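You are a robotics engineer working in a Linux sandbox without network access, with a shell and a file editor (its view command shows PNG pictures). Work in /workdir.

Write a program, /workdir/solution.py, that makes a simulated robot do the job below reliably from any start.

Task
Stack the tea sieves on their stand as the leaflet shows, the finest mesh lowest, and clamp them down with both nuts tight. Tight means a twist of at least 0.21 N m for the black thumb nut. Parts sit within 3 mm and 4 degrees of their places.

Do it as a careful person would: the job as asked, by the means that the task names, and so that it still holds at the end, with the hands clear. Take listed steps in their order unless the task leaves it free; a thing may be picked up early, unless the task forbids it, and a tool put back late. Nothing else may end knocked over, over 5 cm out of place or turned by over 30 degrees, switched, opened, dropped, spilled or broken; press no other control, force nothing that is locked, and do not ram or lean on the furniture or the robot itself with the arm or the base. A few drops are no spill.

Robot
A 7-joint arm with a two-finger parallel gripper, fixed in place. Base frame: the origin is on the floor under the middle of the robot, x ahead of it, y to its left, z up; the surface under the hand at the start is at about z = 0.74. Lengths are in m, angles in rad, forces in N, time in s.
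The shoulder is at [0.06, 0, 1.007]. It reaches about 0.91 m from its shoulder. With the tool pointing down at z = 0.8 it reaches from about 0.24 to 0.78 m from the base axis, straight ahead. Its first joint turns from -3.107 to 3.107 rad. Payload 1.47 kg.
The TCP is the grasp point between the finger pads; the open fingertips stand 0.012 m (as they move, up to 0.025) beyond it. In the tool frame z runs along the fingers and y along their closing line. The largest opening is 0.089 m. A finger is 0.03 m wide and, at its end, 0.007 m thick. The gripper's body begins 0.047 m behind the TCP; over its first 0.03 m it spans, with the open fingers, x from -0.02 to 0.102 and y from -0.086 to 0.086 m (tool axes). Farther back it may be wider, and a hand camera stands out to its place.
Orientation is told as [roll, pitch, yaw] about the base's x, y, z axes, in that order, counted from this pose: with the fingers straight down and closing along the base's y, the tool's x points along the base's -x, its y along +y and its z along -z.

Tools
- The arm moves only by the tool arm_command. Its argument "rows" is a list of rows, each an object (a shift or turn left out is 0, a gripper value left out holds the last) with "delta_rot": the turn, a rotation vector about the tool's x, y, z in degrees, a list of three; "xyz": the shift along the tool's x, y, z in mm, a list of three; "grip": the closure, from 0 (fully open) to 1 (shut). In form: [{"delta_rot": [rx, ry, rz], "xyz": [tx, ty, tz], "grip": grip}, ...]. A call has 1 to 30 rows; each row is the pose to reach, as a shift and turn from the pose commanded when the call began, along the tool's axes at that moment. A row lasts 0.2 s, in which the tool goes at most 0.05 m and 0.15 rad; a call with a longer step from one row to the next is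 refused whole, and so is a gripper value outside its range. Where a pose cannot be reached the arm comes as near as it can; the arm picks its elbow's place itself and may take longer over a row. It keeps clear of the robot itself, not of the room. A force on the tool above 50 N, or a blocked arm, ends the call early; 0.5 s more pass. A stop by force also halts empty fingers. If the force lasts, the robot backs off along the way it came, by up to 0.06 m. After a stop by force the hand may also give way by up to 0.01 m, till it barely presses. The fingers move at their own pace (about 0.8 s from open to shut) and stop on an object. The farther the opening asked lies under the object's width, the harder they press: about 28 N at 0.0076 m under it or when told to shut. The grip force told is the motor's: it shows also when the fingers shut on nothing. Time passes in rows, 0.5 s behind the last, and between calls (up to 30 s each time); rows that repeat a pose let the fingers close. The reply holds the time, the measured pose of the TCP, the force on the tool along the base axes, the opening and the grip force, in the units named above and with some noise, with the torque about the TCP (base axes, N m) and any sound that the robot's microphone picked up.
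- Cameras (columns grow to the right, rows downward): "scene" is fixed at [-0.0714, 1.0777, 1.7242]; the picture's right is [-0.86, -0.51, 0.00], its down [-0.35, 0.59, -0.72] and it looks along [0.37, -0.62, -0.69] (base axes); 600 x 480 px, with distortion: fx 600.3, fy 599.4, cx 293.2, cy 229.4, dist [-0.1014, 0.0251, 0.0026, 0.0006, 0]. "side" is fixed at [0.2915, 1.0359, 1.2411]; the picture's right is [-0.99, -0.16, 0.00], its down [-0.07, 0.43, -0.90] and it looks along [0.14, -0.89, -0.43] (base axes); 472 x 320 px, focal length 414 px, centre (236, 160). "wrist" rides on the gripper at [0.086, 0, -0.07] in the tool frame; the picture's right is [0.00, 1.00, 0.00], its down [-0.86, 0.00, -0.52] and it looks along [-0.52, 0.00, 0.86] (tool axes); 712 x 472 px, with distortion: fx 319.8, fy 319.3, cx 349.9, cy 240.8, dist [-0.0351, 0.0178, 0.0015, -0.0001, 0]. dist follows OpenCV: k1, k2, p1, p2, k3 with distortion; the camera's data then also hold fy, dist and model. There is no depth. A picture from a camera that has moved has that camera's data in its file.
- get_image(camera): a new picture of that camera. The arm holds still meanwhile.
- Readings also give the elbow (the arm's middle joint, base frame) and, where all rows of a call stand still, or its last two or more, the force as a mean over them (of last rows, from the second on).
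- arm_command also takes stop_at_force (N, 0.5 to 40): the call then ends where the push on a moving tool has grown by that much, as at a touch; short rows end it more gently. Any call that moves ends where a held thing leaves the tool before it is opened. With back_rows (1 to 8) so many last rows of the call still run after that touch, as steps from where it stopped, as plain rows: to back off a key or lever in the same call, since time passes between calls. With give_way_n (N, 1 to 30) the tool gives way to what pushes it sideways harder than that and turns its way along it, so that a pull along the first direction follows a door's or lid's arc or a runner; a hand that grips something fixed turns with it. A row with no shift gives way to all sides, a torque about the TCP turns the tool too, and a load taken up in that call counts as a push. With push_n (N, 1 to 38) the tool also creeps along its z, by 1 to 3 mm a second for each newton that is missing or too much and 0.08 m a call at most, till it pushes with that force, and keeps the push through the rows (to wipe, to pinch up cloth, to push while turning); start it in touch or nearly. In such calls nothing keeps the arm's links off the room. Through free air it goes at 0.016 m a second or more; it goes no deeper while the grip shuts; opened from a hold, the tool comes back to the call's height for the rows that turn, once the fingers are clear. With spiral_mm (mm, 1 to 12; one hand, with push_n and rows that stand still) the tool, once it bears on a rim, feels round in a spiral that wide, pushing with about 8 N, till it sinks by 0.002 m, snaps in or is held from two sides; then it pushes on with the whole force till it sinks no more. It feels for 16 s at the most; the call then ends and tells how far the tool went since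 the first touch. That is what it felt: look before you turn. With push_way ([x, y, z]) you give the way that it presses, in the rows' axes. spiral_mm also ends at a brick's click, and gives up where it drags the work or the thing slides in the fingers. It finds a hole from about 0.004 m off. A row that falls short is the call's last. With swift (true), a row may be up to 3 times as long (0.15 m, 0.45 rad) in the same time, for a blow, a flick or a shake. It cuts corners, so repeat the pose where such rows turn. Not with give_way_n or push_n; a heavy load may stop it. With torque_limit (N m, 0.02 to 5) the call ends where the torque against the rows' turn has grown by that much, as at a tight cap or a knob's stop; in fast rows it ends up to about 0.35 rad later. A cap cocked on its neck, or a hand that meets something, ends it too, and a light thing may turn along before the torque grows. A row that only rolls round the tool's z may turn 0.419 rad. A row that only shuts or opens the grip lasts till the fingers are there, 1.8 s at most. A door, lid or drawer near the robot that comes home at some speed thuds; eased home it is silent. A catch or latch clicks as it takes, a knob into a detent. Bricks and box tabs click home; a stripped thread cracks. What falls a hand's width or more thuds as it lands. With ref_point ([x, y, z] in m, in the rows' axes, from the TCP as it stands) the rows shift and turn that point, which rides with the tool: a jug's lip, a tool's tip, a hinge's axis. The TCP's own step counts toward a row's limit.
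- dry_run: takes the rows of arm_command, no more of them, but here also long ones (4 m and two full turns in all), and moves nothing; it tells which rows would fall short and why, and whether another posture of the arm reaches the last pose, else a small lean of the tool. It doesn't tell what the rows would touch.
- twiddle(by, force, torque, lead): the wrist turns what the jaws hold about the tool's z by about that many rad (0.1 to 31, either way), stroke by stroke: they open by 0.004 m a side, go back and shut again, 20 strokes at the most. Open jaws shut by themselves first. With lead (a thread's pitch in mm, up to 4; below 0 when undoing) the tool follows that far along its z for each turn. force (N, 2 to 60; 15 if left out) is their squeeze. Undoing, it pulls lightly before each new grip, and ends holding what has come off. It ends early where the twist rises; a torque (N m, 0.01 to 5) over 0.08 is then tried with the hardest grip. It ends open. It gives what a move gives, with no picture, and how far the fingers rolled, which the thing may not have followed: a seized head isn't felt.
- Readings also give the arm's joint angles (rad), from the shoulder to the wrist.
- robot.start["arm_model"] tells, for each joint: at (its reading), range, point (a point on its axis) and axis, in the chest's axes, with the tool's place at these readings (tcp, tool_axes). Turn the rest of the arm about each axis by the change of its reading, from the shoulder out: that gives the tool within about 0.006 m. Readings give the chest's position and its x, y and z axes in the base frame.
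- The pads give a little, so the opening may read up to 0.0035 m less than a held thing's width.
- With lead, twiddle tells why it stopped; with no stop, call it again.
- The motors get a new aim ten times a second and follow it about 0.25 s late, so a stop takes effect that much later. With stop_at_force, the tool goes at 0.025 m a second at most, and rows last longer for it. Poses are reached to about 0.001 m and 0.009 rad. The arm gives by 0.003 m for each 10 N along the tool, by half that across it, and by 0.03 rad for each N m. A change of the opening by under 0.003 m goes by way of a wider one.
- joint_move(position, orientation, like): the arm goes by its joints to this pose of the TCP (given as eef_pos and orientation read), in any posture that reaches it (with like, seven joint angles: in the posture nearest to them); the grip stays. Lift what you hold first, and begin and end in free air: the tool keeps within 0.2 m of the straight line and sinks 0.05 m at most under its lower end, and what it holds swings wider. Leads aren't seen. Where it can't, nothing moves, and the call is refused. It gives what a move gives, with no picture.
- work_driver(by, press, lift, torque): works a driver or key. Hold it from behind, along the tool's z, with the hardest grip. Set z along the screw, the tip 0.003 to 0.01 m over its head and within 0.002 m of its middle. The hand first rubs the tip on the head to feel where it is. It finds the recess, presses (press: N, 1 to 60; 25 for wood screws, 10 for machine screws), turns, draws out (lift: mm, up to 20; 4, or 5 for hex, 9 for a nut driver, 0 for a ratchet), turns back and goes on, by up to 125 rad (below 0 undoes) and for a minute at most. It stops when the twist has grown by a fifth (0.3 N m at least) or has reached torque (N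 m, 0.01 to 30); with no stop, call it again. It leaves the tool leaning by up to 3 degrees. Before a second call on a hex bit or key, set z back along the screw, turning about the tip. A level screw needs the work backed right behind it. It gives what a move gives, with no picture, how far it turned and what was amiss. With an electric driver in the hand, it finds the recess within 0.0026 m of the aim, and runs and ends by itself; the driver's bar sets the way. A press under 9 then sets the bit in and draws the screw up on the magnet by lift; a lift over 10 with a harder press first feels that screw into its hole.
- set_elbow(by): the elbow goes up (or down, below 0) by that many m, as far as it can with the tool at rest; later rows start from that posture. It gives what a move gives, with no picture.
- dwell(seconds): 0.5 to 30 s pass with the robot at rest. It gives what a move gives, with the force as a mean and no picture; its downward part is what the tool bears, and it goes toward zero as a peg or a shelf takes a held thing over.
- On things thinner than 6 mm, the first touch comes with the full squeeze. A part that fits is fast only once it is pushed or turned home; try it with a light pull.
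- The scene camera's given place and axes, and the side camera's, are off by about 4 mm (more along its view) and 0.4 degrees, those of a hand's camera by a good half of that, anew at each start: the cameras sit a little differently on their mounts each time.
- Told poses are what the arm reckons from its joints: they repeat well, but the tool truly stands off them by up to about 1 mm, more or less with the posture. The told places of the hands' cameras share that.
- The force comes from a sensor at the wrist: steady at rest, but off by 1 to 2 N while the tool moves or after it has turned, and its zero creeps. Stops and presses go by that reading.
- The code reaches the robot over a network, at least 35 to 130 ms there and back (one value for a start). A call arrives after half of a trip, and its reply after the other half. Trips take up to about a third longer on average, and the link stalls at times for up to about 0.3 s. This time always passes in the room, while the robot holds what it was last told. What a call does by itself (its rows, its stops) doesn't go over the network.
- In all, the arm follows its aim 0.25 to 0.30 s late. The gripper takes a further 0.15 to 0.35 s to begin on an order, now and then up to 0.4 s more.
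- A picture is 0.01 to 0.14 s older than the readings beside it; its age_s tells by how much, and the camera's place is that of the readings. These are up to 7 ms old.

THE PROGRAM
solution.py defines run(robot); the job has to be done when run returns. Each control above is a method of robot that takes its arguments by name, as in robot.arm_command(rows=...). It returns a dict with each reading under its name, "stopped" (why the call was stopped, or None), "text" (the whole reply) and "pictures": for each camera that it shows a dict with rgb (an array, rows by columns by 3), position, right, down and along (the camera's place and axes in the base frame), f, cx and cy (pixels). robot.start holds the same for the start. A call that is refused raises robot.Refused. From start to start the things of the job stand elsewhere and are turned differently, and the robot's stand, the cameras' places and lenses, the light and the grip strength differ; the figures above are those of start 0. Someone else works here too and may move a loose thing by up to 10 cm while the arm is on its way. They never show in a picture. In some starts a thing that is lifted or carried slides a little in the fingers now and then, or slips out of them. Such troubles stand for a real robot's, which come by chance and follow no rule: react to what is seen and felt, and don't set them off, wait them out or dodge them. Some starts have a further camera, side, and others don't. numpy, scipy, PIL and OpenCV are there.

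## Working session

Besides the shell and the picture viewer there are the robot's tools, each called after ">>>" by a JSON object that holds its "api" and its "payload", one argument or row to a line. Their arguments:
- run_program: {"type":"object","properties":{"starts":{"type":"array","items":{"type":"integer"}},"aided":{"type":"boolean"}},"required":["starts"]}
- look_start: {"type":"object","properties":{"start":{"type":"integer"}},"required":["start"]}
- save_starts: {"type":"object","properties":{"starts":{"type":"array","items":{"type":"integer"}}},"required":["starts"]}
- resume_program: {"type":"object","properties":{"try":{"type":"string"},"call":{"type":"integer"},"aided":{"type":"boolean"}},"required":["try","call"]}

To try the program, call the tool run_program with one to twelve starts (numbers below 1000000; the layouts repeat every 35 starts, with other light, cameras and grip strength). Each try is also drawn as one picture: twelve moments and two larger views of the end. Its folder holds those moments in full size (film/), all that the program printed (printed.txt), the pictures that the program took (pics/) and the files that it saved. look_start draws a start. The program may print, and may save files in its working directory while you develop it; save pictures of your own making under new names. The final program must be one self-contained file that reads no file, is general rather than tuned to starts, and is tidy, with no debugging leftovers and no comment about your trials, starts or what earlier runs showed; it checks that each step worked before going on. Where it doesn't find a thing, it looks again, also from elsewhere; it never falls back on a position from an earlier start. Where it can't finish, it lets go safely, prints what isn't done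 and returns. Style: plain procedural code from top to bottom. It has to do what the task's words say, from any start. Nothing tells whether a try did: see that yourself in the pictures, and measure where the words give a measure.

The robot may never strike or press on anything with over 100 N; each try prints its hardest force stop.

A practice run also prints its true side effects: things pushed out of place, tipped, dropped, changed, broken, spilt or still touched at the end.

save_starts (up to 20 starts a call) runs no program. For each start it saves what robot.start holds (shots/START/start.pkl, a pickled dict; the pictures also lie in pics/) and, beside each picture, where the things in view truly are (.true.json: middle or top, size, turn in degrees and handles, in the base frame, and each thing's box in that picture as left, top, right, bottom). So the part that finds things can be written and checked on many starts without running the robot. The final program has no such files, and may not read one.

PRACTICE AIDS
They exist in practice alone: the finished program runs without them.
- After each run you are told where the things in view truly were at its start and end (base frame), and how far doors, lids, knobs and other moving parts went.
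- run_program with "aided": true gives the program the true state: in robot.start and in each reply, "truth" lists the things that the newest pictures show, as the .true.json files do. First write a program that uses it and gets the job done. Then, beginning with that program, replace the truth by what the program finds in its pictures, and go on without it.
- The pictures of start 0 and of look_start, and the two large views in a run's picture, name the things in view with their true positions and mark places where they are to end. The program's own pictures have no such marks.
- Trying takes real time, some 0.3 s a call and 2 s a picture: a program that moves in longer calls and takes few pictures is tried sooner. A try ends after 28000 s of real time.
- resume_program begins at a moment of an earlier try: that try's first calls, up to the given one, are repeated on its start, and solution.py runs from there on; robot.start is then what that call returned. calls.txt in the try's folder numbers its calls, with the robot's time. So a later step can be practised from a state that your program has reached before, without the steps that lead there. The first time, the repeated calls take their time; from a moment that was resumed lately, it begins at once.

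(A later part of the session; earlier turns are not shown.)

```bash
cd /workdir; grep -vE '^\s*#[0-9]+ (image|t=)' runs/015_start0/printed.txt | cut -c1-260 | head -230
```

```text
> calibrate 
< calibrate True  cpu=0.1
> survey  0.55 0.6707042945897952
< survey True <stand [0.4859 0.1113 0.933 ] yaw=88.8 tilt=0.0 sh=0.84> TRUE [[0.487, 0.111, 0.836] yaw=-91.0 tilt=0]
      <lid [0.3174 0.4252 0.764 ] yaw=0.0 tilt=0.0 sh=1.00>
      <bar [0.3415 0.1001 0.768 ] yaw=100.8 tilt=0.0 sh=1.00>
      <nut [ 0.355 -0.272  0.761] yaw=0.3 tilt=0.0 sh=1.00>
      <nut [ 0.4385 -0.2264  0.761 ] yaw=17.8 tilt=0.0 sh=0.98>
      <pan [ 0.5671 -0.2303  0.768 ] yaw=0.0 tilt=0.0 sh=0.97>
      <black [0.3414 0.2864 0.768 ] yaw=0.0 tilt=0.0 sh=0.93>
      <yellow [ 0.3242 -0.0905  0.768 ] yaw=0.0 tilt=0.0 sh=0.92>
      <green [0.4947 0.4768 0.768 ] yaw=0.0 tilt=0.0 sh=0.81>
      <blue [ 0.5226 -0.0692  0.764 ] yaw=0.0 tilt=4.8 sh=0.79>
      <red [0.4831 0.3153 0.768 ] yaw=0.0 tilt=0.0 sh=0.61> cpu=5.9
> gauge_stand 
< gauge_stand True <stand [0.486 0.111 0.933] yaw=88.8 tilt=0.0 sh=0.74> TRUE [[0.487, 0.111, 0.836] yaw=-91.0 tilt=0] cpu=0.2
> stack  pan
  > pick_up  pan 0
    < make_plan <plan pan side=-1 grasp=[ 0.5322 -0.1939  0.774   1.9873] over=[0.4355 0.1121 0.812  1.8816] cost=0.38>  cpu=0.3
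    < recognise <pan [ 0.5665 -0.2312  0.768 ] yaw=0.0 tilt=0.0 sh=0.94> TRUE [[0.567, -0.23, 0.754] yaw=120.0 tilt=0] STAND [[0.487, 0.111, 0.836] yaw=-91.0 tilt=0] cpu=0.0
  < pick_up <plan pan side=-1 grasp=[ 0.5315 -0.1948  0.774   1.9851] over=[0.4355 0.1121 0.812  1.8816] cost=0.38>  cpu=0.3
  > carry  <plan pan side=-1 grasp=[ 0.5315 -0.1948  0.774   1.9851] over=[0.4355 0.1121 0.812  1.8816] cost=0.38>
  < carry False  cpu=0.0
The pan isn't in its place yet; trying again.
  > pick_up  pan 0
    > search  pan
      > survey  0.55 0.4550035943284127
      < survey True <stand [0.4867 0.112  0.933 ] yaw=88.6 tilt=0.0 sh=0.86> TRUE [[0.487, 0.111, 0.836] yaw=-91.0 tilt=0]
      <lid [0.3174 0.4265 0.764 ] yaw=0.0 tilt=0.0 sh=1.00>
      <bar [0.3415 0.1008 0.768 ] yaw=100.7 tilt=0.0 sh=1.00>
      <nut [ 0.3539 -0.2719  0.761 ] yaw=-0.8 tilt=0.0 sh=1.00>
      <nut [ 0.4385 -0.2257  0.761 ] yaw=16.9 tilt=0.0 sh=1.00>
      <black [0.3412 0.2863 0.768 ] yaw=0.0 tilt=0.0 sh=0.96>
      <yellow [ 0.324  -0.0899  0.768 ] yaw=0.0 tilt=0.0 sh=0.93>
      <pan [ 0.532  -0.1863  0.768 ] yaw=0.1 tilt=0.0 sh=0.92>
      <green [0.4946 0.4775 0.768 ] yaw=0.0 tilt=0.0 sh=0.85>
      <red [0.4817 0.3182 0.7618] yaw=0.0 tilt=2.6 sh=0.82>
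      <blue [ 0.5263 -0.0688  0.768 ] yaw=0.0 tilt=0.0 sh=0.75> cpu=4.8
    < search <pan [ 0.532  -0.1863  0.768 ] yaw=0.1 tilt=0.0 sh=0.92>  cpu=6.3
    < make_plan <plan pan side=1 grasp=[ 0.4835 -0.172   0.774  -1.6705] over=[ 0.4362  0.1132  0.812  -1.2541] cost=0.35>  cpu=0.3
    < recognise <pan [ 0.5327 -0.188   0.7682] yaw=0.1 tilt=1.2 sh=0.87> TRUE [[0.532, -0.187, 0.754] yaw=119.0 tilt=0] STAND [[0.487, 0.111, 0.836] yaw=-91.0 tilt=0] cpu=0.0
  < pick_up <plan pan side=1 grasp=[ 0.4843 -0.1737  0.7737 -1.6733] over=[ 0.4362  0.1132  0.812  -1.2541] cost=0.35>  cpu=6.7
  > carry  <plan pan side=1 grasp=[ 0.4843 -0.1737  0.7737 -1.6733] over=[ 0.4362  0.1132  0.812  -1.2541] cost=0.35>
    < in_hand <pan [-0.0009  0.0503  0.006 ] yaw=0.0 tilt=1.2 sh=0.91> world=[0.3617 0.1138 0.8103] TRUE [[0.361, 0.115, 0.797] yaw=134.0 tilt=0] STAND [[0.487, 0.111, 0.836] yaw=-91.0 tilt=0] cpu=0.0
  < carry True  cpu=0.1
  > lower_in  <plan pan side=1 grasp=[ 0.4843 -0.1737  0.7737 -1.6733] over=[ 0.4362  0.1132  0.812  -1.2541] cost=0.35>
    < in_hand <pan [-0.0011  0.0503  0.0061] yaw=0.0 tilt=1.3 sh=0.95> world=[0.4854 0.1111 0.807 ] TRUE [[0.484, 0.113, 0.794] yaw=133.0 tilt=0] STAND [[0.487, 0.111, 0.836] yaw=-91.0 tilt=0] cpu=0.0
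    < in_hand <pan [-0.0013  0.0504  0.0062] yaw=0.0 tilt=1.5 sh=0.98> world=[0.4861 0.1122 0.7977] TRUE [[0.485, 0.114, 0.784] yaw=133.0 tilt=1] STAND [[0.487, 0.111, 0.836] yaw=-91.0 tilt=0] cpu=0.0
    < in_hand <pan [-0.0014  0.0504  0.0063] yaw=0.0 tilt=1.6 sh=0.93> world=[0.4857 0.1122 0.7974] TRUE [[0.485, 0.114, 0.784] yaw=133.0 tilt=2] STAND [[0.487, 0.111, 0.836] yaw=-91.0 tilt=0] cpu=0.0
    < in_hand <pan [-0.0013  0.0505  0.0062] yaw=0.0 tilt=1.5 sh=0.98> world=[0.4881 0.1127 0.7982] TRUE [[0.487, 0.115, 0.785] yaw=133.0 tilt=2] STAND [[0.487, 0.111, 0.836] yaw=-91.0 tilt=0] cpu=0.0
    < in_hand <pan [-0.0013  0.0505  0.0062] yaw=0.0 tilt=1.5 sh=0.98> world=[0.4853 0.1139 0.7981] TRUE [[0.484, 0.116, 0.785] yaw=133.0 tilt=2] STAND [[0.487, 0.111, 0.836] yaw=-91.0 tilt=0] cpu=0.0
  < lower_in None  cpu=0.2
  > check_seat  pan
    < on_stack <pan [0.4867 0.1108 0.7839] yaw=88.6 tilt=0.9 sh=0.96> TRUE [[0.486, 0.112, 0.77] yaw=133.0 tilt=0] STAND [[0.487, 0.111, 0.836] yaw=-91.0 tilt=0] cpu=0.0
  < check_seat True  cpu=0.1
< stack True  cpu=7.4
> stack  black
  > pick_up  black 0
    < make_plan <plan black side=-1 grasp=[0.3046 0.2515 0.774  1.609 ] over=[0.4362 0.1132 0.834  1.8875] cost=0.42>  cpu=0.4
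    < recognise <black [0.3427 0.2854 0.768 ] yaw=0.0 tilt=0.0 sh=0.95> TRUE [[0.343, 0.286, 0.754] yaw=168.0 tilt=0] STAND [[0.487, 0.111, 0.836] yaw=-91.0 tilt=0] cpu=0.0
  < pick_up <plan black side=-1 grasp=[0.3062 0.2506 0.774  1.604 ] over=[0.4362 0.1132 0.834  1.8875] cost=0.42>  cpu=0.5
  > carry  <plan black side=-1 grasp=[0.3062 0.2506 0.774  1.604 ] over=[0.4362 0.1132 0.834  1.8875] cost=0.42>
    < in_hand <black [-0.0008 -0.0506  0.0069] yaw=-0.0 tilt=1.2 sh=0.95> world=[0.3618 0.1158 0.8089] TRUE [[0.361, 0.116, 0.796] yaw=124.0 tilt=0] STAND [[0.487, 0.111, 0.836] yaw=-91.0 tilt=0] cpu=0.0
  < carry True  cpu=0.1
  > lower_in  <plan black side=-1 grasp=[0.3062 0.2506 0.774  1.604 ] over=[0.4362 0.1132 0.834  1.8875] cost=0.42>
    < in_hand <black [-0.0009 -0.0507  0.007 ] yaw=-0.0 tilt=1.2 sh=0.88> world=[0.4864 0.1128 0.8291] TRUE [[0.485, 0.112, 0.816] yaw=123.0 tilt=0] STAND [[0.487, 0.111, 0.836] yaw=-91.0 tilt=0] cpu=0.0
  < lower_in None  cpu=0.1
  > check_seat  black
    < on_stack <black [0.4862 0.111  0.805 ] yaw=88.6 tilt=0.9 sh=0.98> TRUE [[0.486, 0.111, 0.792] yaw=124.0 tilt=0] STAND [[0.487, 0.111, 0.836] yaw=-91.0 tilt=0] cpu=0.0
  < check_seat True  cpu=0.0
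< stack True  cpu=0.6
> stack  yellow
  > pick_up  yellow 0
    < make_plan <plan yellow side=1 grasp=[ 0.2891 -0.0533  0.774  -0.9898] over=[ 0.4362  0.1132  0.856  -1.2541] cost=0.45>  cpu=0.3
    < recognise <yellow [ 0.3244 -0.0928  0.768 ] yaw=0.0 tilt=0.0 sh=0.94> TRUE [[0.324, -0.092, 0.754] yaw=-99.0 tilt=0] STAND [[0.487, 0.111, 0.836] yaw=-91.0 tilt=0] cpu=0.0
  < pick_up <plan yellow side=1 grasp=[ 0.2895 -0.0562  0.774  -1.0012] over=[ 0.4362  0.1132  0.856  -1.2541] cost=0.45>  cpu=0.3
  > carry  <plan yellow side=1 grasp=[ 0.2895 -0.0562  0.774  -1.0012] over=[ 0.4362  0.1132  0.856  -1.2541] cost=0.45>
    < in_hand <yellow [-0.0007  0.0503  0.0063] yaw=0.0 tilt=0.7 sh=1.00> world=[0.3616 0.1149 0.8102] TRUE [[0.361, 0.116, 0.796] yaw=-54.0 tilt=0] STAND [[0.487, 0.111, 0.836] yaw=-91.0 tilt=0] cpu=0.0
  < carry True  cpu=0.1
  > lower_in  <plan yellow side=1 grasp=[ 0.2895 -0.0562  0.774  -1.0012] over=[ 0.4362  0.1132  0.856  -1.2541] cost=0.45>
    < in_hand <yellow [-0.0009  0.0504  0.0065] yaw=0.0 tilt=0.9 sh=1.00> world=[0.4861 0.1109 0.8505] TRUE [[0.486, 0.112, 0.836] yaw=-54.0 tilt=0] STAND [[0.487, 0.111, 0.836] yaw=-91.0 tilt=0] cpu=0.0
  < lower_in None  cpu=0.0
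  > check_seat  yellow
    < on_stack <yellow [0.4861 0.1125 0.8274] yaw=88.6 tilt=0.7 sh=1.00> TRUE [[0.486, 0.113, 0.814] yaw=-54.0 tilt=0] STAND [[0.487, 0.111, 0.836] yaw=-91.0 tilt=0] cpu=0.0
  < check_seat True  cpu=0.0
< stack True  cpu=0.5
> stack  green
  > pick_up  green 0
    < make_plan <plan green side=-1 grasp=[0.458  0.4427 0.774  1.6482] over=[0.4362 0.1132 0.878  1.8875] cost=0.66>  cpu=0.3
    < recognise <green [0.4947 0.4761 0.768 ] yaw=0.0 tilt=0.0 sh=0.98> TRUE [[0.494, 0.476, 0.754] yaw=14.0 tilt=0] STAND [[0.487, 0.111, 0.836] yaw=-91.0 tilt=0] cpu=0.0
  < pick_up <plan green side=-1 grasp=[0.4582 0.4413 0.774  1.6465] over=[0.4362 0.1132 0.878  1.8875] cost=0.66>  cpu=0.4
  > carry  <plan green side=-1 grasp=[0.4582 0.4413 0.774  1.6465] over=[0.4362 0.1132 0.878  1.8875] cost=0.66>
    < in_hand <green [-0.0011 -0.0506  0.0078] yaw=-0.0 tilt=0.9 sh=0.95> world=[0.3619 0.1167 0.8083] TRUE [[0.361, 0.116, 0.796] yaw=-31.0 tilt=0] STAND [[0.487, 0.111, 0.836] yaw=-91.0 tilt=0] cpu=0.0
  < carry True  cpu=0.1
  > lower_in  <plan green side=-1 grasp=[0.4582 0.4413 0.774  1.6465] over=[0.4362 0.1132 0.878  1.8875] cost=0.66>
    < in_hand <green [-0.0012 -0.0507  0.0077] yaw=-0.0 tilt=1.2 sh=0.84> world=[0.4865 0.1134 0.8726] TRUE [[0.485, 0.113, 0.86] yaw=-31.0 tilt=0] STAND [[0.487, 0.111, 0.836] yaw=-91.0 tilt=0] cpu=0.0
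  < lower_in None  cpu=0.1
  > check_seat  green
    < on_stack <green [0.4849 0.1111 0.8495] yaw=88.6 tilt=0.7 sh=0.94> TRUE [[0.485, 0.111, 0.836] yaw=-31.0 tilt=0] STAND [[0.487, 0.111, 0.836] yaw=-91.0 tilt=0] cpu=0.0
  < check_seat True  cpu=0.0
< stack True  cpu=0.6
> stack  blue
  > pick_up  blue 0
    < make_plan <plan blue side=-1 grasp=[ 0.4779 -0.0546  0.774   1.727 ] over=[0.4362 0.1132 0.9    1.8875] cost=0.59>  cpu=0.3
    < recognise <blue [ 0.525  -0.0709  0.768 ] yaw=0.0 tilt=0.0 sh=0.84> TRUE [[0.525, -0.07, 0.754] yaw=-68.0 tilt=0] STAND [[0.487, 0.111, 0.836] yaw=-91.0 tilt=0] cpu=0.0
  < pick_up <plan blue side=-1 grasp=[ 0.4765 -0.0567  0.774   1.7216] over=[0.4362 0.1132 0.9    1.8875] cost=0.59>  cpu=0.4
  > carry  <plan blue side=-1 grasp=[ 0.4765 -0.0567  0.774   1.7216] over=[0.4362 0.1132 0.9    1.8875] cost=0.59>
    < in_hand <blue [-0.0006 -0.0507  0.007 ] yaw=-0.0 tilt=0.9 sh=0.86> world=[0.3619 0.1162 0.8089] TRUE [[0.361, 0.116, 0.796] yaw=-53.0 tilt=0] STAND [[0.487, 0.111, 0.836] yaw=-91.0 tilt=0] cpu=0.0
  < carry True  cpu=0.0
  > lower_in  <plan blue side=-1 grasp=[ 0.4765 -0.0567  0.774   1.7216] over=[0.4362 0.1132 0.9    1.8875] cost=0.59>
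    < in_hand <blue [-0.0008 -0.0508  0.0071] yaw=-0.0 tilt=1.1 sh=0.81> world=[0.4866 0.1127 0.8946] TRUE [[0.485, 0.112, 0.882] yaw=-53.0 tilt=0] STAND [[0.487, 0.111, 0.836] yaw=-91.0 tilt=0] cpu=0.0
  < lower_in None  cpu=0.1
  > check_seat  blue
    < on_stack <blue [0.485  0.1115 0.8714] yaw=88.6 tilt=0.8 sh=0.96> TRUE [[0.485, 0.112, 0.858] yaw=-53.0 tilt=0] STAND [[0.487, 0.111, 0.836] yaw=-91.0 tilt=0] cpu=0.0
  < check_seat True  cpu=0.0
< stack True  cpu=0.6
> stack  red
  > pick_up  red 0
    < make_plan <plan red side=1 grasp=[ 0.4451  0.2834  0.7665 -1.6975] over=[ 0.4362  0.1132  0.922  -1.2541] cost=0.57>  cpu=0.3
    < recognise <red [0.4845 0.3154 0.768 ] yaw=0.0 tilt=0.0 sh=0.98> TRUE [[0.484, 0.315, 0.754] yaw=82.0 tilt=0] STAND [[0.487, 0.111, 0.836] yaw=-91.0 tilt=0] cpu=0.0
  < pick_up <plan red side=1 grasp=[ 0.4479  0.2805  0.774  -1.7057] over=[ 0.4362  0.1132  0.922  -1.2541] cost=0.57>  cpu=0.4
  > carry  <plan red side=1 grasp=[ 0.4479  0.2805  0.774  -1.7057] over=[ 0.4362  0.1132  0.922  -1.2541] cost=0.57>
    < in_hand <red [-0.0006  0.0504  0.0062] yaw=0.0 tilt=0.7 sh=0.98> world=[0.3613 0.1149 0.8107] TRUE [[0.361, 0.116, 0.796] yaw=37.0 tilt=0] STAND [[0.487, 0.111, 0.836] yaw=-91.0 tilt=0] cpu=0.0
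  < carry True  cpu=0.1
  > lower_in  <plan red side=1 grasp=[ 0.4479  0.2805  0.774  -1.7057] over=[ 0.4362  0.1132  0.922  -1.2541] cost=0.57>
    < in_hand <red [-0.0009  0.0505  0.0065] yaw=0.0 tilt=1.0 sh=0.95> world=[0.4862 0.1113 0.916 ] TRUE [[0.486, 0.112, 0.902] yaw=37.0 tilt=0] STAND [[0.487, 0.111, 0.836] yaw=-91.0 tilt=0] cpu=0.0
  < lower_in None  cpu=0.1
  > check_seat  red
    < on_stack <red [0.4862 0.1129 0.8938] yaw=88.6 tilt=0.8 sh=1.00> TRUE [[0.485, 0.114, 0.88] yaw=37.0 tilt=0] STAND [[0.487, 0.111, 0.836] yaw=-91.0 tilt=0] cpu=0.0
  < check_seat True  cpu=0.0
< stack True  cpu=0.6
> stack  lid
  > pick_up  lid 0
    < make_plan <plan lid side=0 grasp=[ 0.3174  0.4265  0.7735 -1.0423] over=[ 0.4867  0.112   0.9435 -1.2898] cost=0.31>  cpu=0.3
    < recognise <lid [0.3183 0.425  0.764 ] yaw=0.0 tilt=0.0 sh=1.00> TRUE [[0.318, 0.425, 0.752] yaw=-83.0 tilt=0] STAND [[0.487, 0.111, 0.836] yaw=-91.0 tilt=0] cpu=0.0
  < pick_up <plan lid side=0 grasp=[ 0.3183  0.425   0.7735 -1.0454] over=[ 0.4867  0.112   0.9435 -1.2898] cost=0.31>  cpu=0.4
  > carry  <plan lid side=0 grasp=[ 0.3183  0.425   0.7735 -1.0454] over=[ 0.4867  0.112   0.9435 -1.2898] cost=0.31>
    < in_hand <lid [0.0003 0.0003 0.0095] yaw=-0.0 tilt=2.3 sh=0.91> world=[0.3114 0.1163 0.8057] TRUE [[0.311, 0.116, 0.793] yaw=-113.0 tilt=0] STAND [[0.487, 0.111, 0.836] yaw=-91.0 tilt=0] cpu=0.0
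  < carry True  cpu=0.1
  > lower_in  <plan lid side=0 grasp=[ 0.3183  0.425   0.7735 -1.0454] over=[ 0.4867  0.112   0.9435 -1.2898] cost=0.31>
    < in_hand <lid [0.0002 0.0003 0.0101] yaw=-0.0 tilt=0.8 sh=0.96> world=[0.4868 0.1121 0.9352] TRUE [[0.487, 0.112, 0.923] yaw=-113.0 tilt=0] STAND [[0.487, 0.111, 0.836] yaw=-91.0 tilt=0] cpu=0.0
  < lower_in None  cpu=0.0
  > check_seat  lid
    < on_stack <lid [0.487  0.1122 0.9121] yaw=88.6 tilt=0.5 sh=0.82> TRUE [[0.487, 0.113, 0.9] yaw=-113.0 tilt=0] STAND [[0.487, 0.111, 0.836] yaw=-91.0 tilt=0] cpu=0.0
  < check_seat True  cpu=0.0
< stack True  cpu=0.5
> gauge_stand 
  > survey  0.55 0.25668780809699177
  < survey True <stand [0.4858 0.1115 0.933 ] yaw=89.0 tilt=0.0 sh=0.59> TRUE [[0.487, 0.111, 0.836] yaw=-91.0 tilt=0]
      <bar [0.342  0.1004 0.768 ] yaw=100.7 tilt=0.0 sh=1.00>
      <nut [ 0.3539 -0.2723  0.761 ] yaw=-0.2 tilt=0.0 sh=1.00>
      <nut [ 0.4381 -0.2269  0.761 ] yaw=17.6 tilt=0.0 sh=0.96> cpu=7.9
  > survey  0.55 0.25607088422753643
  < survey True <stand [0.486  0.1121 0.933 ] yaw=89.1 tilt=0.0 sh=0.56> TRUE [[0.487, 0.111, 0.836] yaw=-91.0 tilt=0]
      <bar [0.3422 0.1009 0.768 ] yaw=100.7 tilt=0.0 sh=1.00>
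      <nut [ 0.4381 -0.2269  0.761 ] yaw=17.6 tilt=0.0 sh=0.98>
      <nut [ 0.3531 -0.2724  0.761 ] yaw=0.5 tilt=0.0 sh=0.96> cpu=4.5
  > survey  0.55 0.2573169153536347
  < survey True <stand [0.4857 0.1112 0.933 ] yaw=89.0 tilt=0.0 sh=0.59> TRUE [[0.487, 0.111, 0.836] yaw=-91.0 tilt=0]
      <bar [0.3416 0.1    0.768 ] yaw=100.7 tilt=0.0 sh=1.00>
      <nut [ 0.3541 -0.2721  0.761 ] yaw=0.0 tilt=0.0 sh=1.00>
      <nut [ 0.4389 -0.226   0.761 ] yaw=16.6 tilt=0.0 sh=1.00> cpu=5.4
< gauge_stand False <stand [0.4857 0.1112 0.933 ] yaw=89.0 tilt=0.0 sh=0.59> TRUE [[0.487, 0.111, 0.836] yaw=-91.0 tilt=0] cpu=18.9
> stack  bar
  > pick_up  bar 0
    < make_plan <plan bar side=0 grasp=[0.3416 0.1    0.777  1.7258] over=[0.4857 0.1112 0.966  1.8433] cost=0.46>  cpu=0.2
    < recognise <bar [0.342  0.0982 0.768 ] yaw=100.7 tilt=0.0 sh=1.00> TRUE [[0.342, 0.099, 0.754] yaw=101.0 tilt=0] STAND [[0.487, 0.111, 0.836] yaw=-91.0 tilt=0] cpu=0.0
    < make_plan <plan bar side=0 grasp=[0.342  0.0982 0.777  1.7193] over=[0.4857 0.1112 0.966  1.8433] cost=0.46>  cpu=0.3
    < recognise None TRUE [[0.356, 0.172, 0.754] yaw=103.0 tilt=0] STAND [[0.487, 0.111, 0.836] yaw=-91.0 tilt=0] cpu=0.3
    > search  bar
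    < search <bar [0.3556 0.173  0.768 ] yaw=103.1 tilt=0.0 sh=1.00>  cpu=1.0
    < make_plan <plan bar side=0 grasp=[0.3556 0.173  0.777  1.8724] over=[0.4857 0.1112 0.966  1.8433] cost=0.28>  cpu=0.3
    < recognise <bar [0.3556 0.1714 0.768 ] yaw=103.0 tilt=0.0 sh=1.00> TRUE [[0.356, 0.172, 0.754] yaw=103.0 tilt=0] STAND [[0.487, 0.111, 0.836] yaw=-91.0 tilt=0] cpu=0.0
  < pick_up <plan bar side=0 grasp=[0.3556 0.1714 0.777  1.8697] over=[0.4857 0.1112 0.966  1.8433] cost=0.28>  cpu=2.2
  > carry  <plan bar side=0 grasp=[0.3556 0.1714 0.777  1.8697] over=[0.4857 0.1112 0.966  1.8433] cost=0.28>
    < in_hand <bar [-0.      0.0001  0.0087] yaw=0.2 tilt=0.2 sh=0.82> world=[0.3102 0.1141 0.8103] TRUE [[0.311, 0.115, 0.796] yaw=89.0 tilt=0] STAND [[0.487, 0.111, 0.836] yaw=-91.0 tilt=0] cpu=0.0
  < carry True  cpu=0.1
  > lower_in  <plan bar side=0 grasp=[0.3556 0.1714 0.777  1.8697] over=[0.4857 0.1112 0.966  1.8433] cost=0.28>
    < in_hand <bar [0.     0.0001 0.0084] yaw=0.3 tilt=0.3 sh=0.79> world=[0.4857 0.1106 0.9571] TRUE [[0.486, 0.112, 0.943] yaw=89.0 tilt=0] STAND [[0.487, 0.111, 0.836] yaw=-91.0 tilt=0] cpu=0.0
  < lower_in None  cpu=0.1
  > check_seat  bar
    < on_stack <bar [0.4859 0.1113 0.9255] yaw=88.8 tilt=1.1 sh=0.67> TRUE [[0.487, 0.112, 0.911] yaw=89.0 tilt=0] STAND [[0.487, 0.111, 0.836] yaw=-91.0 tilt=0] cpu=0.0
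  < check_seat True  cpu=0.0
< stack True  cpu=2.4
> gauge_stand 
  > survey  0.55 0.2554962718761569
  < survey True <stand [0.4862 0.111  0.933 ] yaw=89.4 tilt=0.0 sh=0.53> TRUE [[0.487, 0.111, 0.836] yaw=-91.0 tilt=0]
      <nut [ 0.3545 -0.272   0.761 ] yaw=-0.7 tilt=0.0 sh=1.00>
      <nut [ 0.4395 -0.225   0.761 ] yaw=17.6 tilt=0.0 sh=0.92> cpu=4.8
  > survey  0.55 0.25474524514139085
  < survey True <stand [0.4858 0.1114 0.933 ] yaw=89.3 tilt=0.0 sh=0.52> TRUE [[0.487, 0.111, 0.836] yaw=-91.0 tilt=0]
      <nut [ 0.4373 -0.2261  0.761 ] yaw=16.0 tilt=0.0 sh=1.00>
      <nut [ 0.3535 -0.2726  0.761 ] yaw=-1.0 tilt=0.0 sh=0.92> cpu=5.9
  > survey  0.55 0.2559457255280877
  < survey True <stand [0.4856 0.1112 0.933 ] yaw=89.3 tilt=0.0 sh=0.51> TRUE [[0.487, 0.111, 0.836] yaw=-91.0 tilt=0]
      <nut [ 0.438  -0.2272  0.761 ] yaw=18.2 tilt=0.0 sh=0.98>
      <nut [ 0.354  -0.2726  0.761 ] yaw=-1.4 tilt=0.0 sh=0.96> cpu=5.4
< gauge_stand False <stand [0.4856 0.1112 0.933 ] yaw=89.3 tilt=0.0 sh=0.51> TRUE [[0.487, 0.111, 0.836] yaw=-91.0 tilt=0] cpu=17.2
> screw_on  -1
  > pick_up  nut -1
    < make_plan <plan nut side=0 grasp=[ 0.438  -0.2272  0.7695 -1.9053] over=[ 0.4848  0.0452  0.9785 -1.6   ] cost=0.31>  cpu=0.3
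    < recognise <nut [ 0.4382 -0.2274  0.761 ] yaw=17.4 tilt=0.0 sh=1.00> TRUE [[0.353, -0.273, 0.75] yaw=149.0 tilt=0] [[0.438, -0.227, 0.75] yaw=-12.0 tilt=0] STAND [[0.487, 0.111, 0.836] yaw=-91.0 tilt=0] cpu=0.0
  < pick_up <plan nut side=0 grasp=[ 0.4382 -0.2274  0.7695 -1.893 ] over=[ 0.4848  0.0452  0.9785 -1.6   ] cost=0.31>  cpu=0.3
  > carry  <plan nut side=0 grasp=[ 0.4382 -0.2274  0.7695 -1.893 ] over=[ 0.4848  0.0452  0.9785 -1.6   ] cost=0.31>
    < in_hand <nut [0.     0.     0.0085] yaw=0.0 tilt=0.0 sh=-1.00> world=[0.3093 0.0465 0.8027] TRUE [[0.353, -0.273, 0.75] yaw=149.0 tilt=0] [[0.31, 0.048, 0.793] yaw=8.0 tilt=0] STAND [[0.487, 0.111, 0.836] yaw=-91.0 tilt=0] cpu=0.0
  < carry True  cpu=0.0
  > start_nut  <plan nut side=0 grasp=[ 0.4382 -0.2274  0.7695 -1.893 ] over=[ 0.4848  0.0452  0.9785 -1.6   ] cost=0.31>
  < start_nut True  cpu=0.0
  > run_down  -1
  < run_down True  cpu=0.2
< screw_on True  cpu=0.6
> gauge_stand 
  > survey  0.55 0.25559766980754556
  < survey True <stand [0.4856 0.1112 0.933 ] yaw=89.2 tilt=0.0 sh=0.45> TRUE [[0.487, 0.111, 0.836] yaw=-91.0 tilt=0]
      <nut [ 0.3542 -0.2721  0.761 ] yaw=-1.5 tilt=0.0 sh=0.88> cpu=6.4
  > survey  0.55 0.25562385830105966
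  < survey False <stand [0.4856 0.1112 0.933 ] yaw=89.2 tilt=0.0 sh=0.45> TRUE [[0.487, 0.111, 0.836] yaw=-91.0 tilt=0]
      <nut [ 0.3535 -0.2716  0.761 ] yaw=-0.1 tilt=0.0 sh=0.98> cpu=7.1
  > survey  0.55 0.25562385830105966
  < survey False <stand [0.4856 0.1112 0.933 ] yaw=89.2 tilt=0.0 sh=0.45> TRUE [[0.487, 0.111, 0.836] yaw=-91.0 tilt=0]
      <nut [ 0.3539 -0.2707  0.761 ] yaw=0.0 tilt=0.0 sh=0.96> cpu=4.8
< gauge_stand False <stand [0.4856 0.1112 0.933 ] yaw=89.2 tilt=0.0 sh=0.45> TRUE [[0.487, 0.111, 0.836] yaw=-91.0 tilt=0] cpu=19.3
> screw_on  1
  > pick_up  nut 1
    < make_plan <plan nut side=0 grasp=[ 0.3539 -0.2707  0.7695 -1.792 ] over=[ 0.4865  0.1772  0.9785 -1.6   ] cost=0.46>  cpu=0.3
    < recognise <nut [ 0.3526 -0.2728  0.761 ] yaw=-0.8 tilt=0.0 sh=0.94> TRUE [[0.353, -0.273, 0.75] yaw=149.0 tilt=0] [[0.485, 0.045, 0.935] yaw=5.0 tilt=0] STAND [[0.487, 0.111, 0.836] yaw=-91.0 tilt=0] cpu=0.0
  < pick_up <plan nut side=0 grasp=[ 0.3526 -0.2728  0.7695 -1.7837] over=[ 0.4865  0.1772  0.9785 -1.6   ] cost=0.46>  cpu=0.4
  > carry  <plan nut side=0 grasp=[ 0.3526 -0.2728  0.7695 -1.7837] over=[ 0.4865  0.1772  0.9785 -1.6   ] cost=0.46>
  < carry False  cpu=0.0
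  > pick_up  nut 1
```

View /workdir/runs/015_start7/film.png

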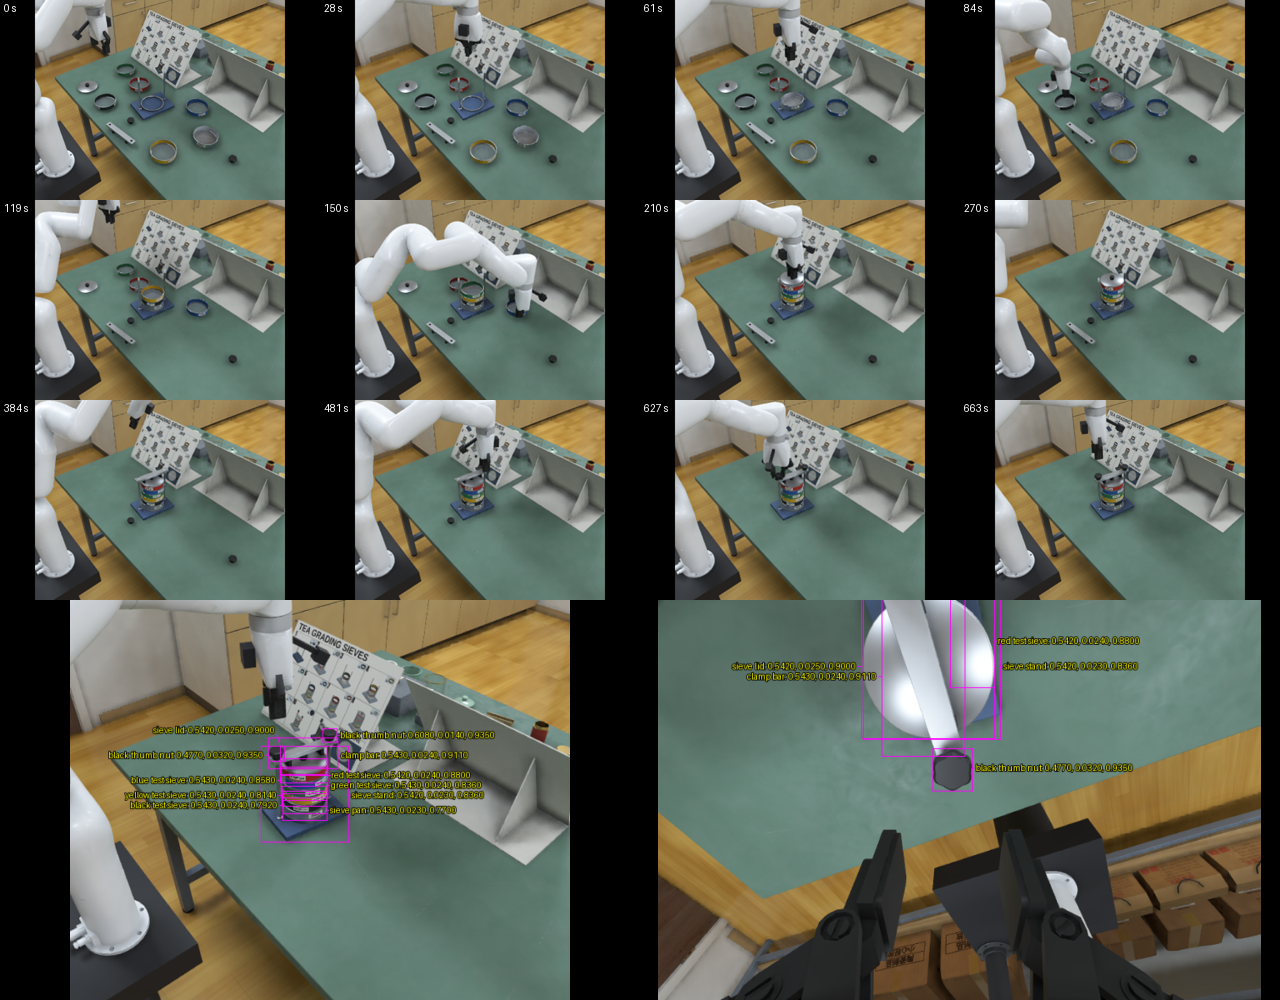

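```bash
cd /workdir; f=runs/015_start0/printed.txt; awk '/> lower_in  <plan pan/,/< lower_in/' $f | cut -c1-200; echo; awk '/> screw_on  -1/,/< screw_on/' $f | cut -c1-220 | head -60
```

```text
  > lower_in  <plan pan side=1 grasp=[ 0.4843 -0.1737  0.7737 -1.6733] over=[ 0.4362  0.1132  0.812  -1.2541] cost=0.35>
    #60 image
    < in_hand <pan [-0.0011  0.0503  0.0061] yaw=0.0 tilt=1.3 sh=0.95> world=[0.4854 0.1111 0.807 ] TRUE [[0.484, 0.113, 0.794] yaw=133.0 tilt=0] STAND [[0.487, 0.111, 0.836] yaw=-91.0 tilt=0] cpu=0.0
    #61 t=90.2 arm_c 2  pos=[0.4364 0.1141 0.8   ] w=0.0044 F=[-0.2 -0.2 -1.3] Mz=0.000 j7=-1.236  
    #62 t=92.1 arm_c 7 {'stop_at_force': 5} pos=[0.4365 0.1141 0.7949] w=0.0044 F=[-0.3 -0.1 -1.2] Mz=0.000 j7=-1.223 STOP stopped in row 7: the force on the tool changed by as much as was asked; the 
    #63 t=93.2 arm_c 2  pos=[0.4359 0.1146 0.8042] w=0.0044 F=[ 0.4  0.1 -1.5] Mz=0.000 j7=-1.244  
    #64 image
    < in_hand <pan [-0.0013  0.0504  0.0062] yaw=0.0 tilt=1.5 sh=0.98> world=[0.4861 0.1122 0.7977] TRUE [[0.485, 0.114, 0.784] yaw=133.0 tilt=1] STAND [[0.487, 0.111, 0.836] yaw=-91.0 tilt=0] cpu=0.0
    #65 t=94.3 arm_c 2  pos=[0.4365 0.1153 0.7998] w=0.0044 F=[ 0.4 -0.1 -1. ] Mz=0.010 j7=-1.225  
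    #66 t=96.2 arm_c 7 {'stop_at_force': 5} pos=[0.4371 0.1155 0.795 ] w=0.0044 F=[-0.5 -0.5  0.3] Mz=-0.010 j7=-1.227 STOP stopped in row 6: the force on the tool changed by as much as was asked; the
    #67 t=97.2 arm_c 2  pos=[0.4359 0.1149 0.8047] w=0.0044 F=[-0.2  0.1 -1.8] Mz=-0.010 j7=-1.243  
    #68 image
    < in_hand <pan [-0.0014  0.0504  0.0063] yaw=0.0 tilt=1.6 sh=0.93> world=[0.4857 0.1122 0.7974] TRUE [[0.485, 0.114, 0.784] yaw=133.0 tilt=2] STAND [[0.487, 0.111, 0.836] yaw=-91.0 tilt=0] cpu=0.0
    #69 t=98.5 arm_c 2  pos=[0.4383 0.1155 0.8007] w=0.0044 F=[-0.1 -0.1 -1.2] Mz=0.000 j7=-1.23  
    #70 t=100.2 arm_c 7 {'stop_at_force': 5} pos=[0.438  0.1151 0.7956] w=0.0044 F=[-0.7  0.  -0.4] Mz=0.000 j7=-1.223 STOP stopped in row 6: the force on the tool changed by as much as was asked; the
    #71 t=101.3 arm_c 2  pos=[0.4382 0.1153 0.8055] w=0.0044 F=[ 0.1  0.3 -1.4] Mz=0.000 j7=-1.241  
    #72 image
    < in_hand <pan [-0.0013  0.0505  0.0062] yaw=0.0 tilt=1.5 sh=0.98> world=[0.4881 0.1127 0.7982] TRUE [[0.487, 0.115, 0.785] yaw=133.0 tilt=2] STAND [[0.487, 0.111, 0.836] yaw=-91.0 tilt=0] cpu=0.0
    #73 t=102.5 arm_c 2  pos=[0.4353 0.1167 0.8001] w=0.0044 F=[-0.1  0.  -1.5] Mz=0.000 j7=-1.23  
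    #74 t=104.1 arm_c 7 {'stop_at_force': 5} pos=[0.4355 0.1164 0.7956] w=0.0044 F=[-0.4 -0.7  0.3] Mz=-0.020 j7=-1.222 STOP stopped in row 5: the force on the tool changed by as much as was asked; th
    #75 t=105.3 arm_c 2  pos=[0.4353 0.1167 0.8056] w=0.0044 F=[ 0.  -0.4 -1.5] Mz=0.000 j7=-1.241  
    #76 image
    < in_hand <pan [-0.0013  0.0505  0.0062] yaw=0.0 tilt=1.5 sh=0.98> world=[0.4853 0.1139 0.7981] TRUE [[0.484, 0.116, 0.785] yaw=133.0 tilt=2] STAND [[0.487, 0.111, 0.836] yaw=-91.0 tilt=0] cpu=0.0
    #77 t=106.7 arm_c 2  pos=[0.4365 0.1136 0.8003] w=0.0044 F=[ 0.3 -0.2 -1.3] Mz=0.000 j7=-1.237  
    #78 t=109.0 arm_c 7 {'stop_at_force': 5} pos=[0.4376 0.1123 0.7923] w=0.0044 F=[ 0.6 -0.8 -1.3] Mz=-0.030 j7=-1.22 STOP stopped in row 7: the force on the tool changed by as much as was asked; the
  < lower_in None  cpu=0.2

> screw_on  -1
  > pick_up  nut -1
    < make_plan <plan nut side=0 grasp=[ 0.438  -0.2272  0.7695 -1.9053] over=[ 0.4848  0.0452  0.9785 -1.6   ] cost=0.31>  cpu=0.3
    #328 t=463.3 joint 0  pos=[ 0.4336 -0.247   1.06  ] w=0.0000 F=[-0.1  0.   0.2] Mz=0.000 j7=-1.906  
    #329 t=465.3 arm_c 7  pos=[ 0.434  -0.2471  0.8295] w=0.0436 F=[-0.3  0.1  0.4] Mz=-0.010 j7=-1.908  
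    #330 image
    < recognise <nut [ 0.4382 -0.2274  0.761 ] yaw=17.4 tilt=0.0 sh=1.00> TRUE [[0.353, -0.273, 0.75] yaw=149.0 tilt=0] [[0.438, -0.227, 0.75] yaw=-12.0 tilt=0] STAND [[0.487, 0.111, 0.836] yaw=-91.0 tilt=0] cpu=0.0
    #331 t=466.3 arm_c 1  pos=[ 0.4381 -0.2286  0.7954] w=0.0436 F=[0.  0.  0.3] Mz=-0.010 j7=-1.888  
    #332 t=468.3 arm_c 7 {'stop_at_force': 6} pos=[ 0.4384 -0.2282  0.7695] w=0.0436 F=[-0.2 -0.1  0. ] Mz=0.000 j7=-1.89  
    #333 t=469.8 arm_c 1  pos=[ 0.4382 -0.2281  0.7694] w=0.0308 F=[-0.2  0.2  0.2] Mz=0.000 j7=-1.89  
  < pick_up <plan nut side=0 grasp=[ 0.4382 -0.2274  0.7695 -1.893 ] over=[ 0.4848  0.0452  0.9785 -1.6   ] cost=0.31>  cpu=0.3
  > carry  <plan nut side=0 grasp=[ 0.4382 -0.2274  0.7695 -1.893 ] over=[ 0.4848  0.0452  0.9785 -1.6   ] cost=0.31>
    #334 t=472.8 arm_c 11  pos=[0.3095 0.0468 0.8113] w=0.0308 F=[-0.3 -0.3 -0.3] Mz=0.000 j7=-1.665  
    #335 image
    < in_hand <nut [0.     0.     0.0085] yaw=0.0 tilt=0.0 sh=-1.00> world=[0.3093 0.0465 0.8027] TRUE [[0.353, -0.273, 0.75] yaw=149.0 tilt=0] [[0.31, 0.048, 0.793] yaw=8.0 tilt=0] STAND [[0.487, 0.111, 0.836] yaw=-91.0
    #336 t=475.3 arm_c 9  pos=[0.4849 0.0449 0.9781] w=0.0308 F=[-0.4 -0.4 -0.2] Mz=0.000 j7=-1.628  
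  < carry True  cpu=0.0
  > start_nut  <plan nut side=0 grasp=[ 0.4382 -0.2274  0.7695 -1.893 ] over=[ 0.4848  0.0452  0.9785 -1.6   ] cost=0.31>
    #337 t=476.2 arm_c 1  pos=[0.4846 0.0449 0.9733] w=0.0308 F=[-0.5 -0.1 -0.6] Mz=0.000 j7=-1.627  
    #338 t=479.3 arm_c 14 {'stop_at_force': 4} pos=[0.4853 0.0442 0.9609] w=0.0308 F=[ 0.2 -0.4  0.2] Mz=-0.010 j7=-1.625 STOP stopped in row 13: the force on the tool changed by as much as was asked; the commanded pose 
    #339 t=482.4 arm_c 11 {'push_n': 5} pos=[0.4856 0.0453 0.9599] w=0.0308 F=[ 0.1 -0.7  4.1] Mz=0.030 j7=2.532  
    #340 t=484.2 arm_c 6 {'stop_at_force': 4} pos=[0.4856 0.0452 0.9599] w=0.0308 F=[ 3.   1.3 -0.7] Mz=0.000 j7=2.531 STOP stopped in row 6: the force on the tool changed by as much as was asked; the commanded pose now 
  < start_nut True  cpu=0.0
  > run_down  -1
    #341 t=485.4 arm_c 1  pos=[0.4847 0.0449 0.9602] w=0.0440 F=[0.  0.  0.1] Mz=0.000 j7=2.529  
    #342 t=488.9 arm_c 13  pos=[0.4847 0.0447 0.9603] w=0.0440 F=[ 0.   0.1 -0.3] Mz=0.000 j7=-2.66  
    #343 t=489.7 arm_c 1  pos=[0.4847 0.0447 0.9604] w=0.0440 F=[-0.1 -0.1 -0.2] Mz=0.000 j7=-2.656  
    #344 t=491.7 arm_c 1  pos=[0.4848 0.045  0.9605] w=0.0308 F=[ 0.5  1.3 -0.1] Mz=-0.010 j7=-2.66  
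    #345 t=496.1 arm_c 13 {'torque_limit': 0.1} pos=[0.4851 0.0447 0.9596] w=0.0308 F=[ 1.1  0.3 -2.1] Mz=-0.030 j7=2.529  
    #346 t=498.4 arm_c 1  pos=[0.4848 0.0453 0.9609] w=0.0440 F=[0.3 0.  0.4] Mz=0.010 j7=2.529  
    #347 t=501.6 arm_c 13  pos=[0.485  0.0453 0.9608] w=0.0440 F=[-0.1  0.2  0.1] Mz=0.000 j7=-2.665  
    #348 t=502.4 arm_c 1  pos=[0.4852 0.0458 0.9598] w=0.0436 F=[-0.1 -0.1  0.5] Mz=0.000 j7=-2.66  
    #349 t=504.4 arm_c 1  pos=[0.4848 0.0451 0.9597] w=0.0308 F=[-0.1  0.1  0.5] Mz=-0.010 j7=-2.66  
    #350 t=508.4 arm_c 13 {'torque_limit': 0.1} pos=[0.4849 0.0447 0.9586] w=0.0308 F=[ 1.3  0.1 -2.3] Mz=-0.030 j7=2.536  
    #351 t=510.7 arm_c 1  pos=[0.4848 0.0447 0.9596] w=0.0440 F=[ 0.3  0.1 -0.2] Mz=0.000 j7=2.536  
    #352 t=513.9 arm_c 13  pos=[0.4849 0.0452 0.96  ] w=0.0440 F=[ 0.   0.  -0.1] Mz=0.000 j7=-2.66  
    #353 t=514.8 arm_c 1  pos=[0.485  0.0452 0.9591] w=0.0440 F=[ 0.   0.  -0.2] Mz=0.000 j7=-2.655  
    #354 t=516.8 arm_c 1  pos=[0.4849 0.045  0.9591] w=0.0308 F=[-0.1 -0.8 -0.1] Mz=0.040 j7=-2.655  
    #355 t=520.8 arm_c 13 {'torque_limit': 0.1} pos=[0.4849 0.0449 0.958 ] w=0.0308 F=[ 1.2  0.4 -2.2] Mz=-0.020 j7=2.536  
    #356 t=522.8 arm_c 1  pos=[0.4851 0.0448 0.959 ] w=0.0440 F=[0.3 0.2 0.1] Mz=0.000 j7=2.534  
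    #357 t=526.1 arm_c 13  pos=[0.4851 0.0454 0.9592] w=0.0440 F=[ 0.2  0.  -0.1] Mz=0.000 j7=-2.662  
    #358 t=526.9 arm_c 1  pos=[0.4851 0.0453 0.9582] w=0.0440 F=[0.2 0.2 0. ] Mz=0.000 j7=-2.656  
    #359 t=528.9 arm_c 1  pos=[0.485  0.045  0.9583] w=0.0308 F=[-0.6 -1.2  0. ] Mz=-0.030 j7=-2.656  
    #360 t=532.6 arm_c 13 {'torque_limit': 0.1} pos=[0.485  0.0448 0.9572] w=0.0308 F=[ 1.  -0.7  0.2] Mz=0.020 j7=2.531  
    #361 t=533.9 arm_c 1  pos=[0.485  0.0446 0.958 ] w=0.0440 F=[0.2 0.1 0. ] Mz=-0.010 j7=2.532  
    #362 t=537.1 arm_c 13  pos=[0.4849 0.0456 0.9577] w=0.0440 F=[ 0.2  0.1 -0.4] Mz=0.000 j7=-2.66  
    #363 t=538.0 arm_c 1  pos=[0.4851 0.0451 0.9568] w=0.0440 F=[-0.1 -0.2  0. ] Mz=0.000 j7=-2.656  
    #364 t=539.7 arm_c 1  pos=[0.485  0.045  0.9569] w=0.0308 F=[-0.6 -0.5  0.3] Mz=0.000 j7=-2.656  
    #365 t=544.2 arm_c 13 {'torque_limit': 0.1} pos=[0.4848 0.045  0.9557] w=0.0308 F=[ 1.1  0.2 -2. ] Mz=-0.020 j7=2.532  
    #366 t=546.2 arm_c 1  pos=[0.4849 0.0449 0.9566] w=0.0440 F=[ 0.4  0.4 -0.3] Mz=0.000 j7=2.532  
    #367 t=549.4 arm_c 13  pos=[0.4849 0.0451 0.9565] w=0.0440 F=[ 0.   0.4 -0.1] Mz=0.000 j7=-2.665  
    #368 t=550.3 arm_c 1  pos=[0.4846 0.0452 0.9553] w=0.0440 F=[0.1 0.2 0. ] Mz=0.000 j7=-2.66  
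    #369 t=551.7 arm_c 1  pos=[0.4845 0.0453 0.9558] w=0.0308 F=[-0.4 -0.1  0.2] Mz=0.030 j7=-2.66  
    #370 t=555.0 arm_c 13 {'torque_limit': 0.1} pos=[0.4845 0.0445 0.9549] w=0.0308 F=[ 3.2 -1.9  0.2] Mz=0.020 j7=2.538  
    #371 t=556.4 arm_c 1  pos=[0.485  0.0451 0.9556] w=0.0440 F=[0.5 0.  0.3] Mz=0.000 j7=2.539  
    #372 t=559.6 arm_c 13  pos=[0.4847 0.0456 0.9553] w=0.0440 F=[ 0.2 -0.1  0.2] Mz=0.000 j7=-2.66  
    #373 t=560.5 arm_c 1  pos=[0.4847 0.0458 0.9544] w=0.0440 F=[0.3 0.3 0.2] Mz=0.000 j7=-2.655  
    #374 t=562.3 arm_c 1  pos=[0.4844 0.0455 0.9546] w=0.0308 F=[-2.2  1.1  1. ] Mz=0.000 j7=-2.656  
    #375 t=564.2 arm_c 13 {'torque_limit': 0.1} pos=[0.4857 0.0454 0.9541] w=0.0308 F=[0.9 2.5 0.6] Mz=-0.100 j7=-0.527 STOP stopped in row 7: the torque grew by the amount asked; the commanded pose is now the measured o
  < run_down True  cpu=0.2
```

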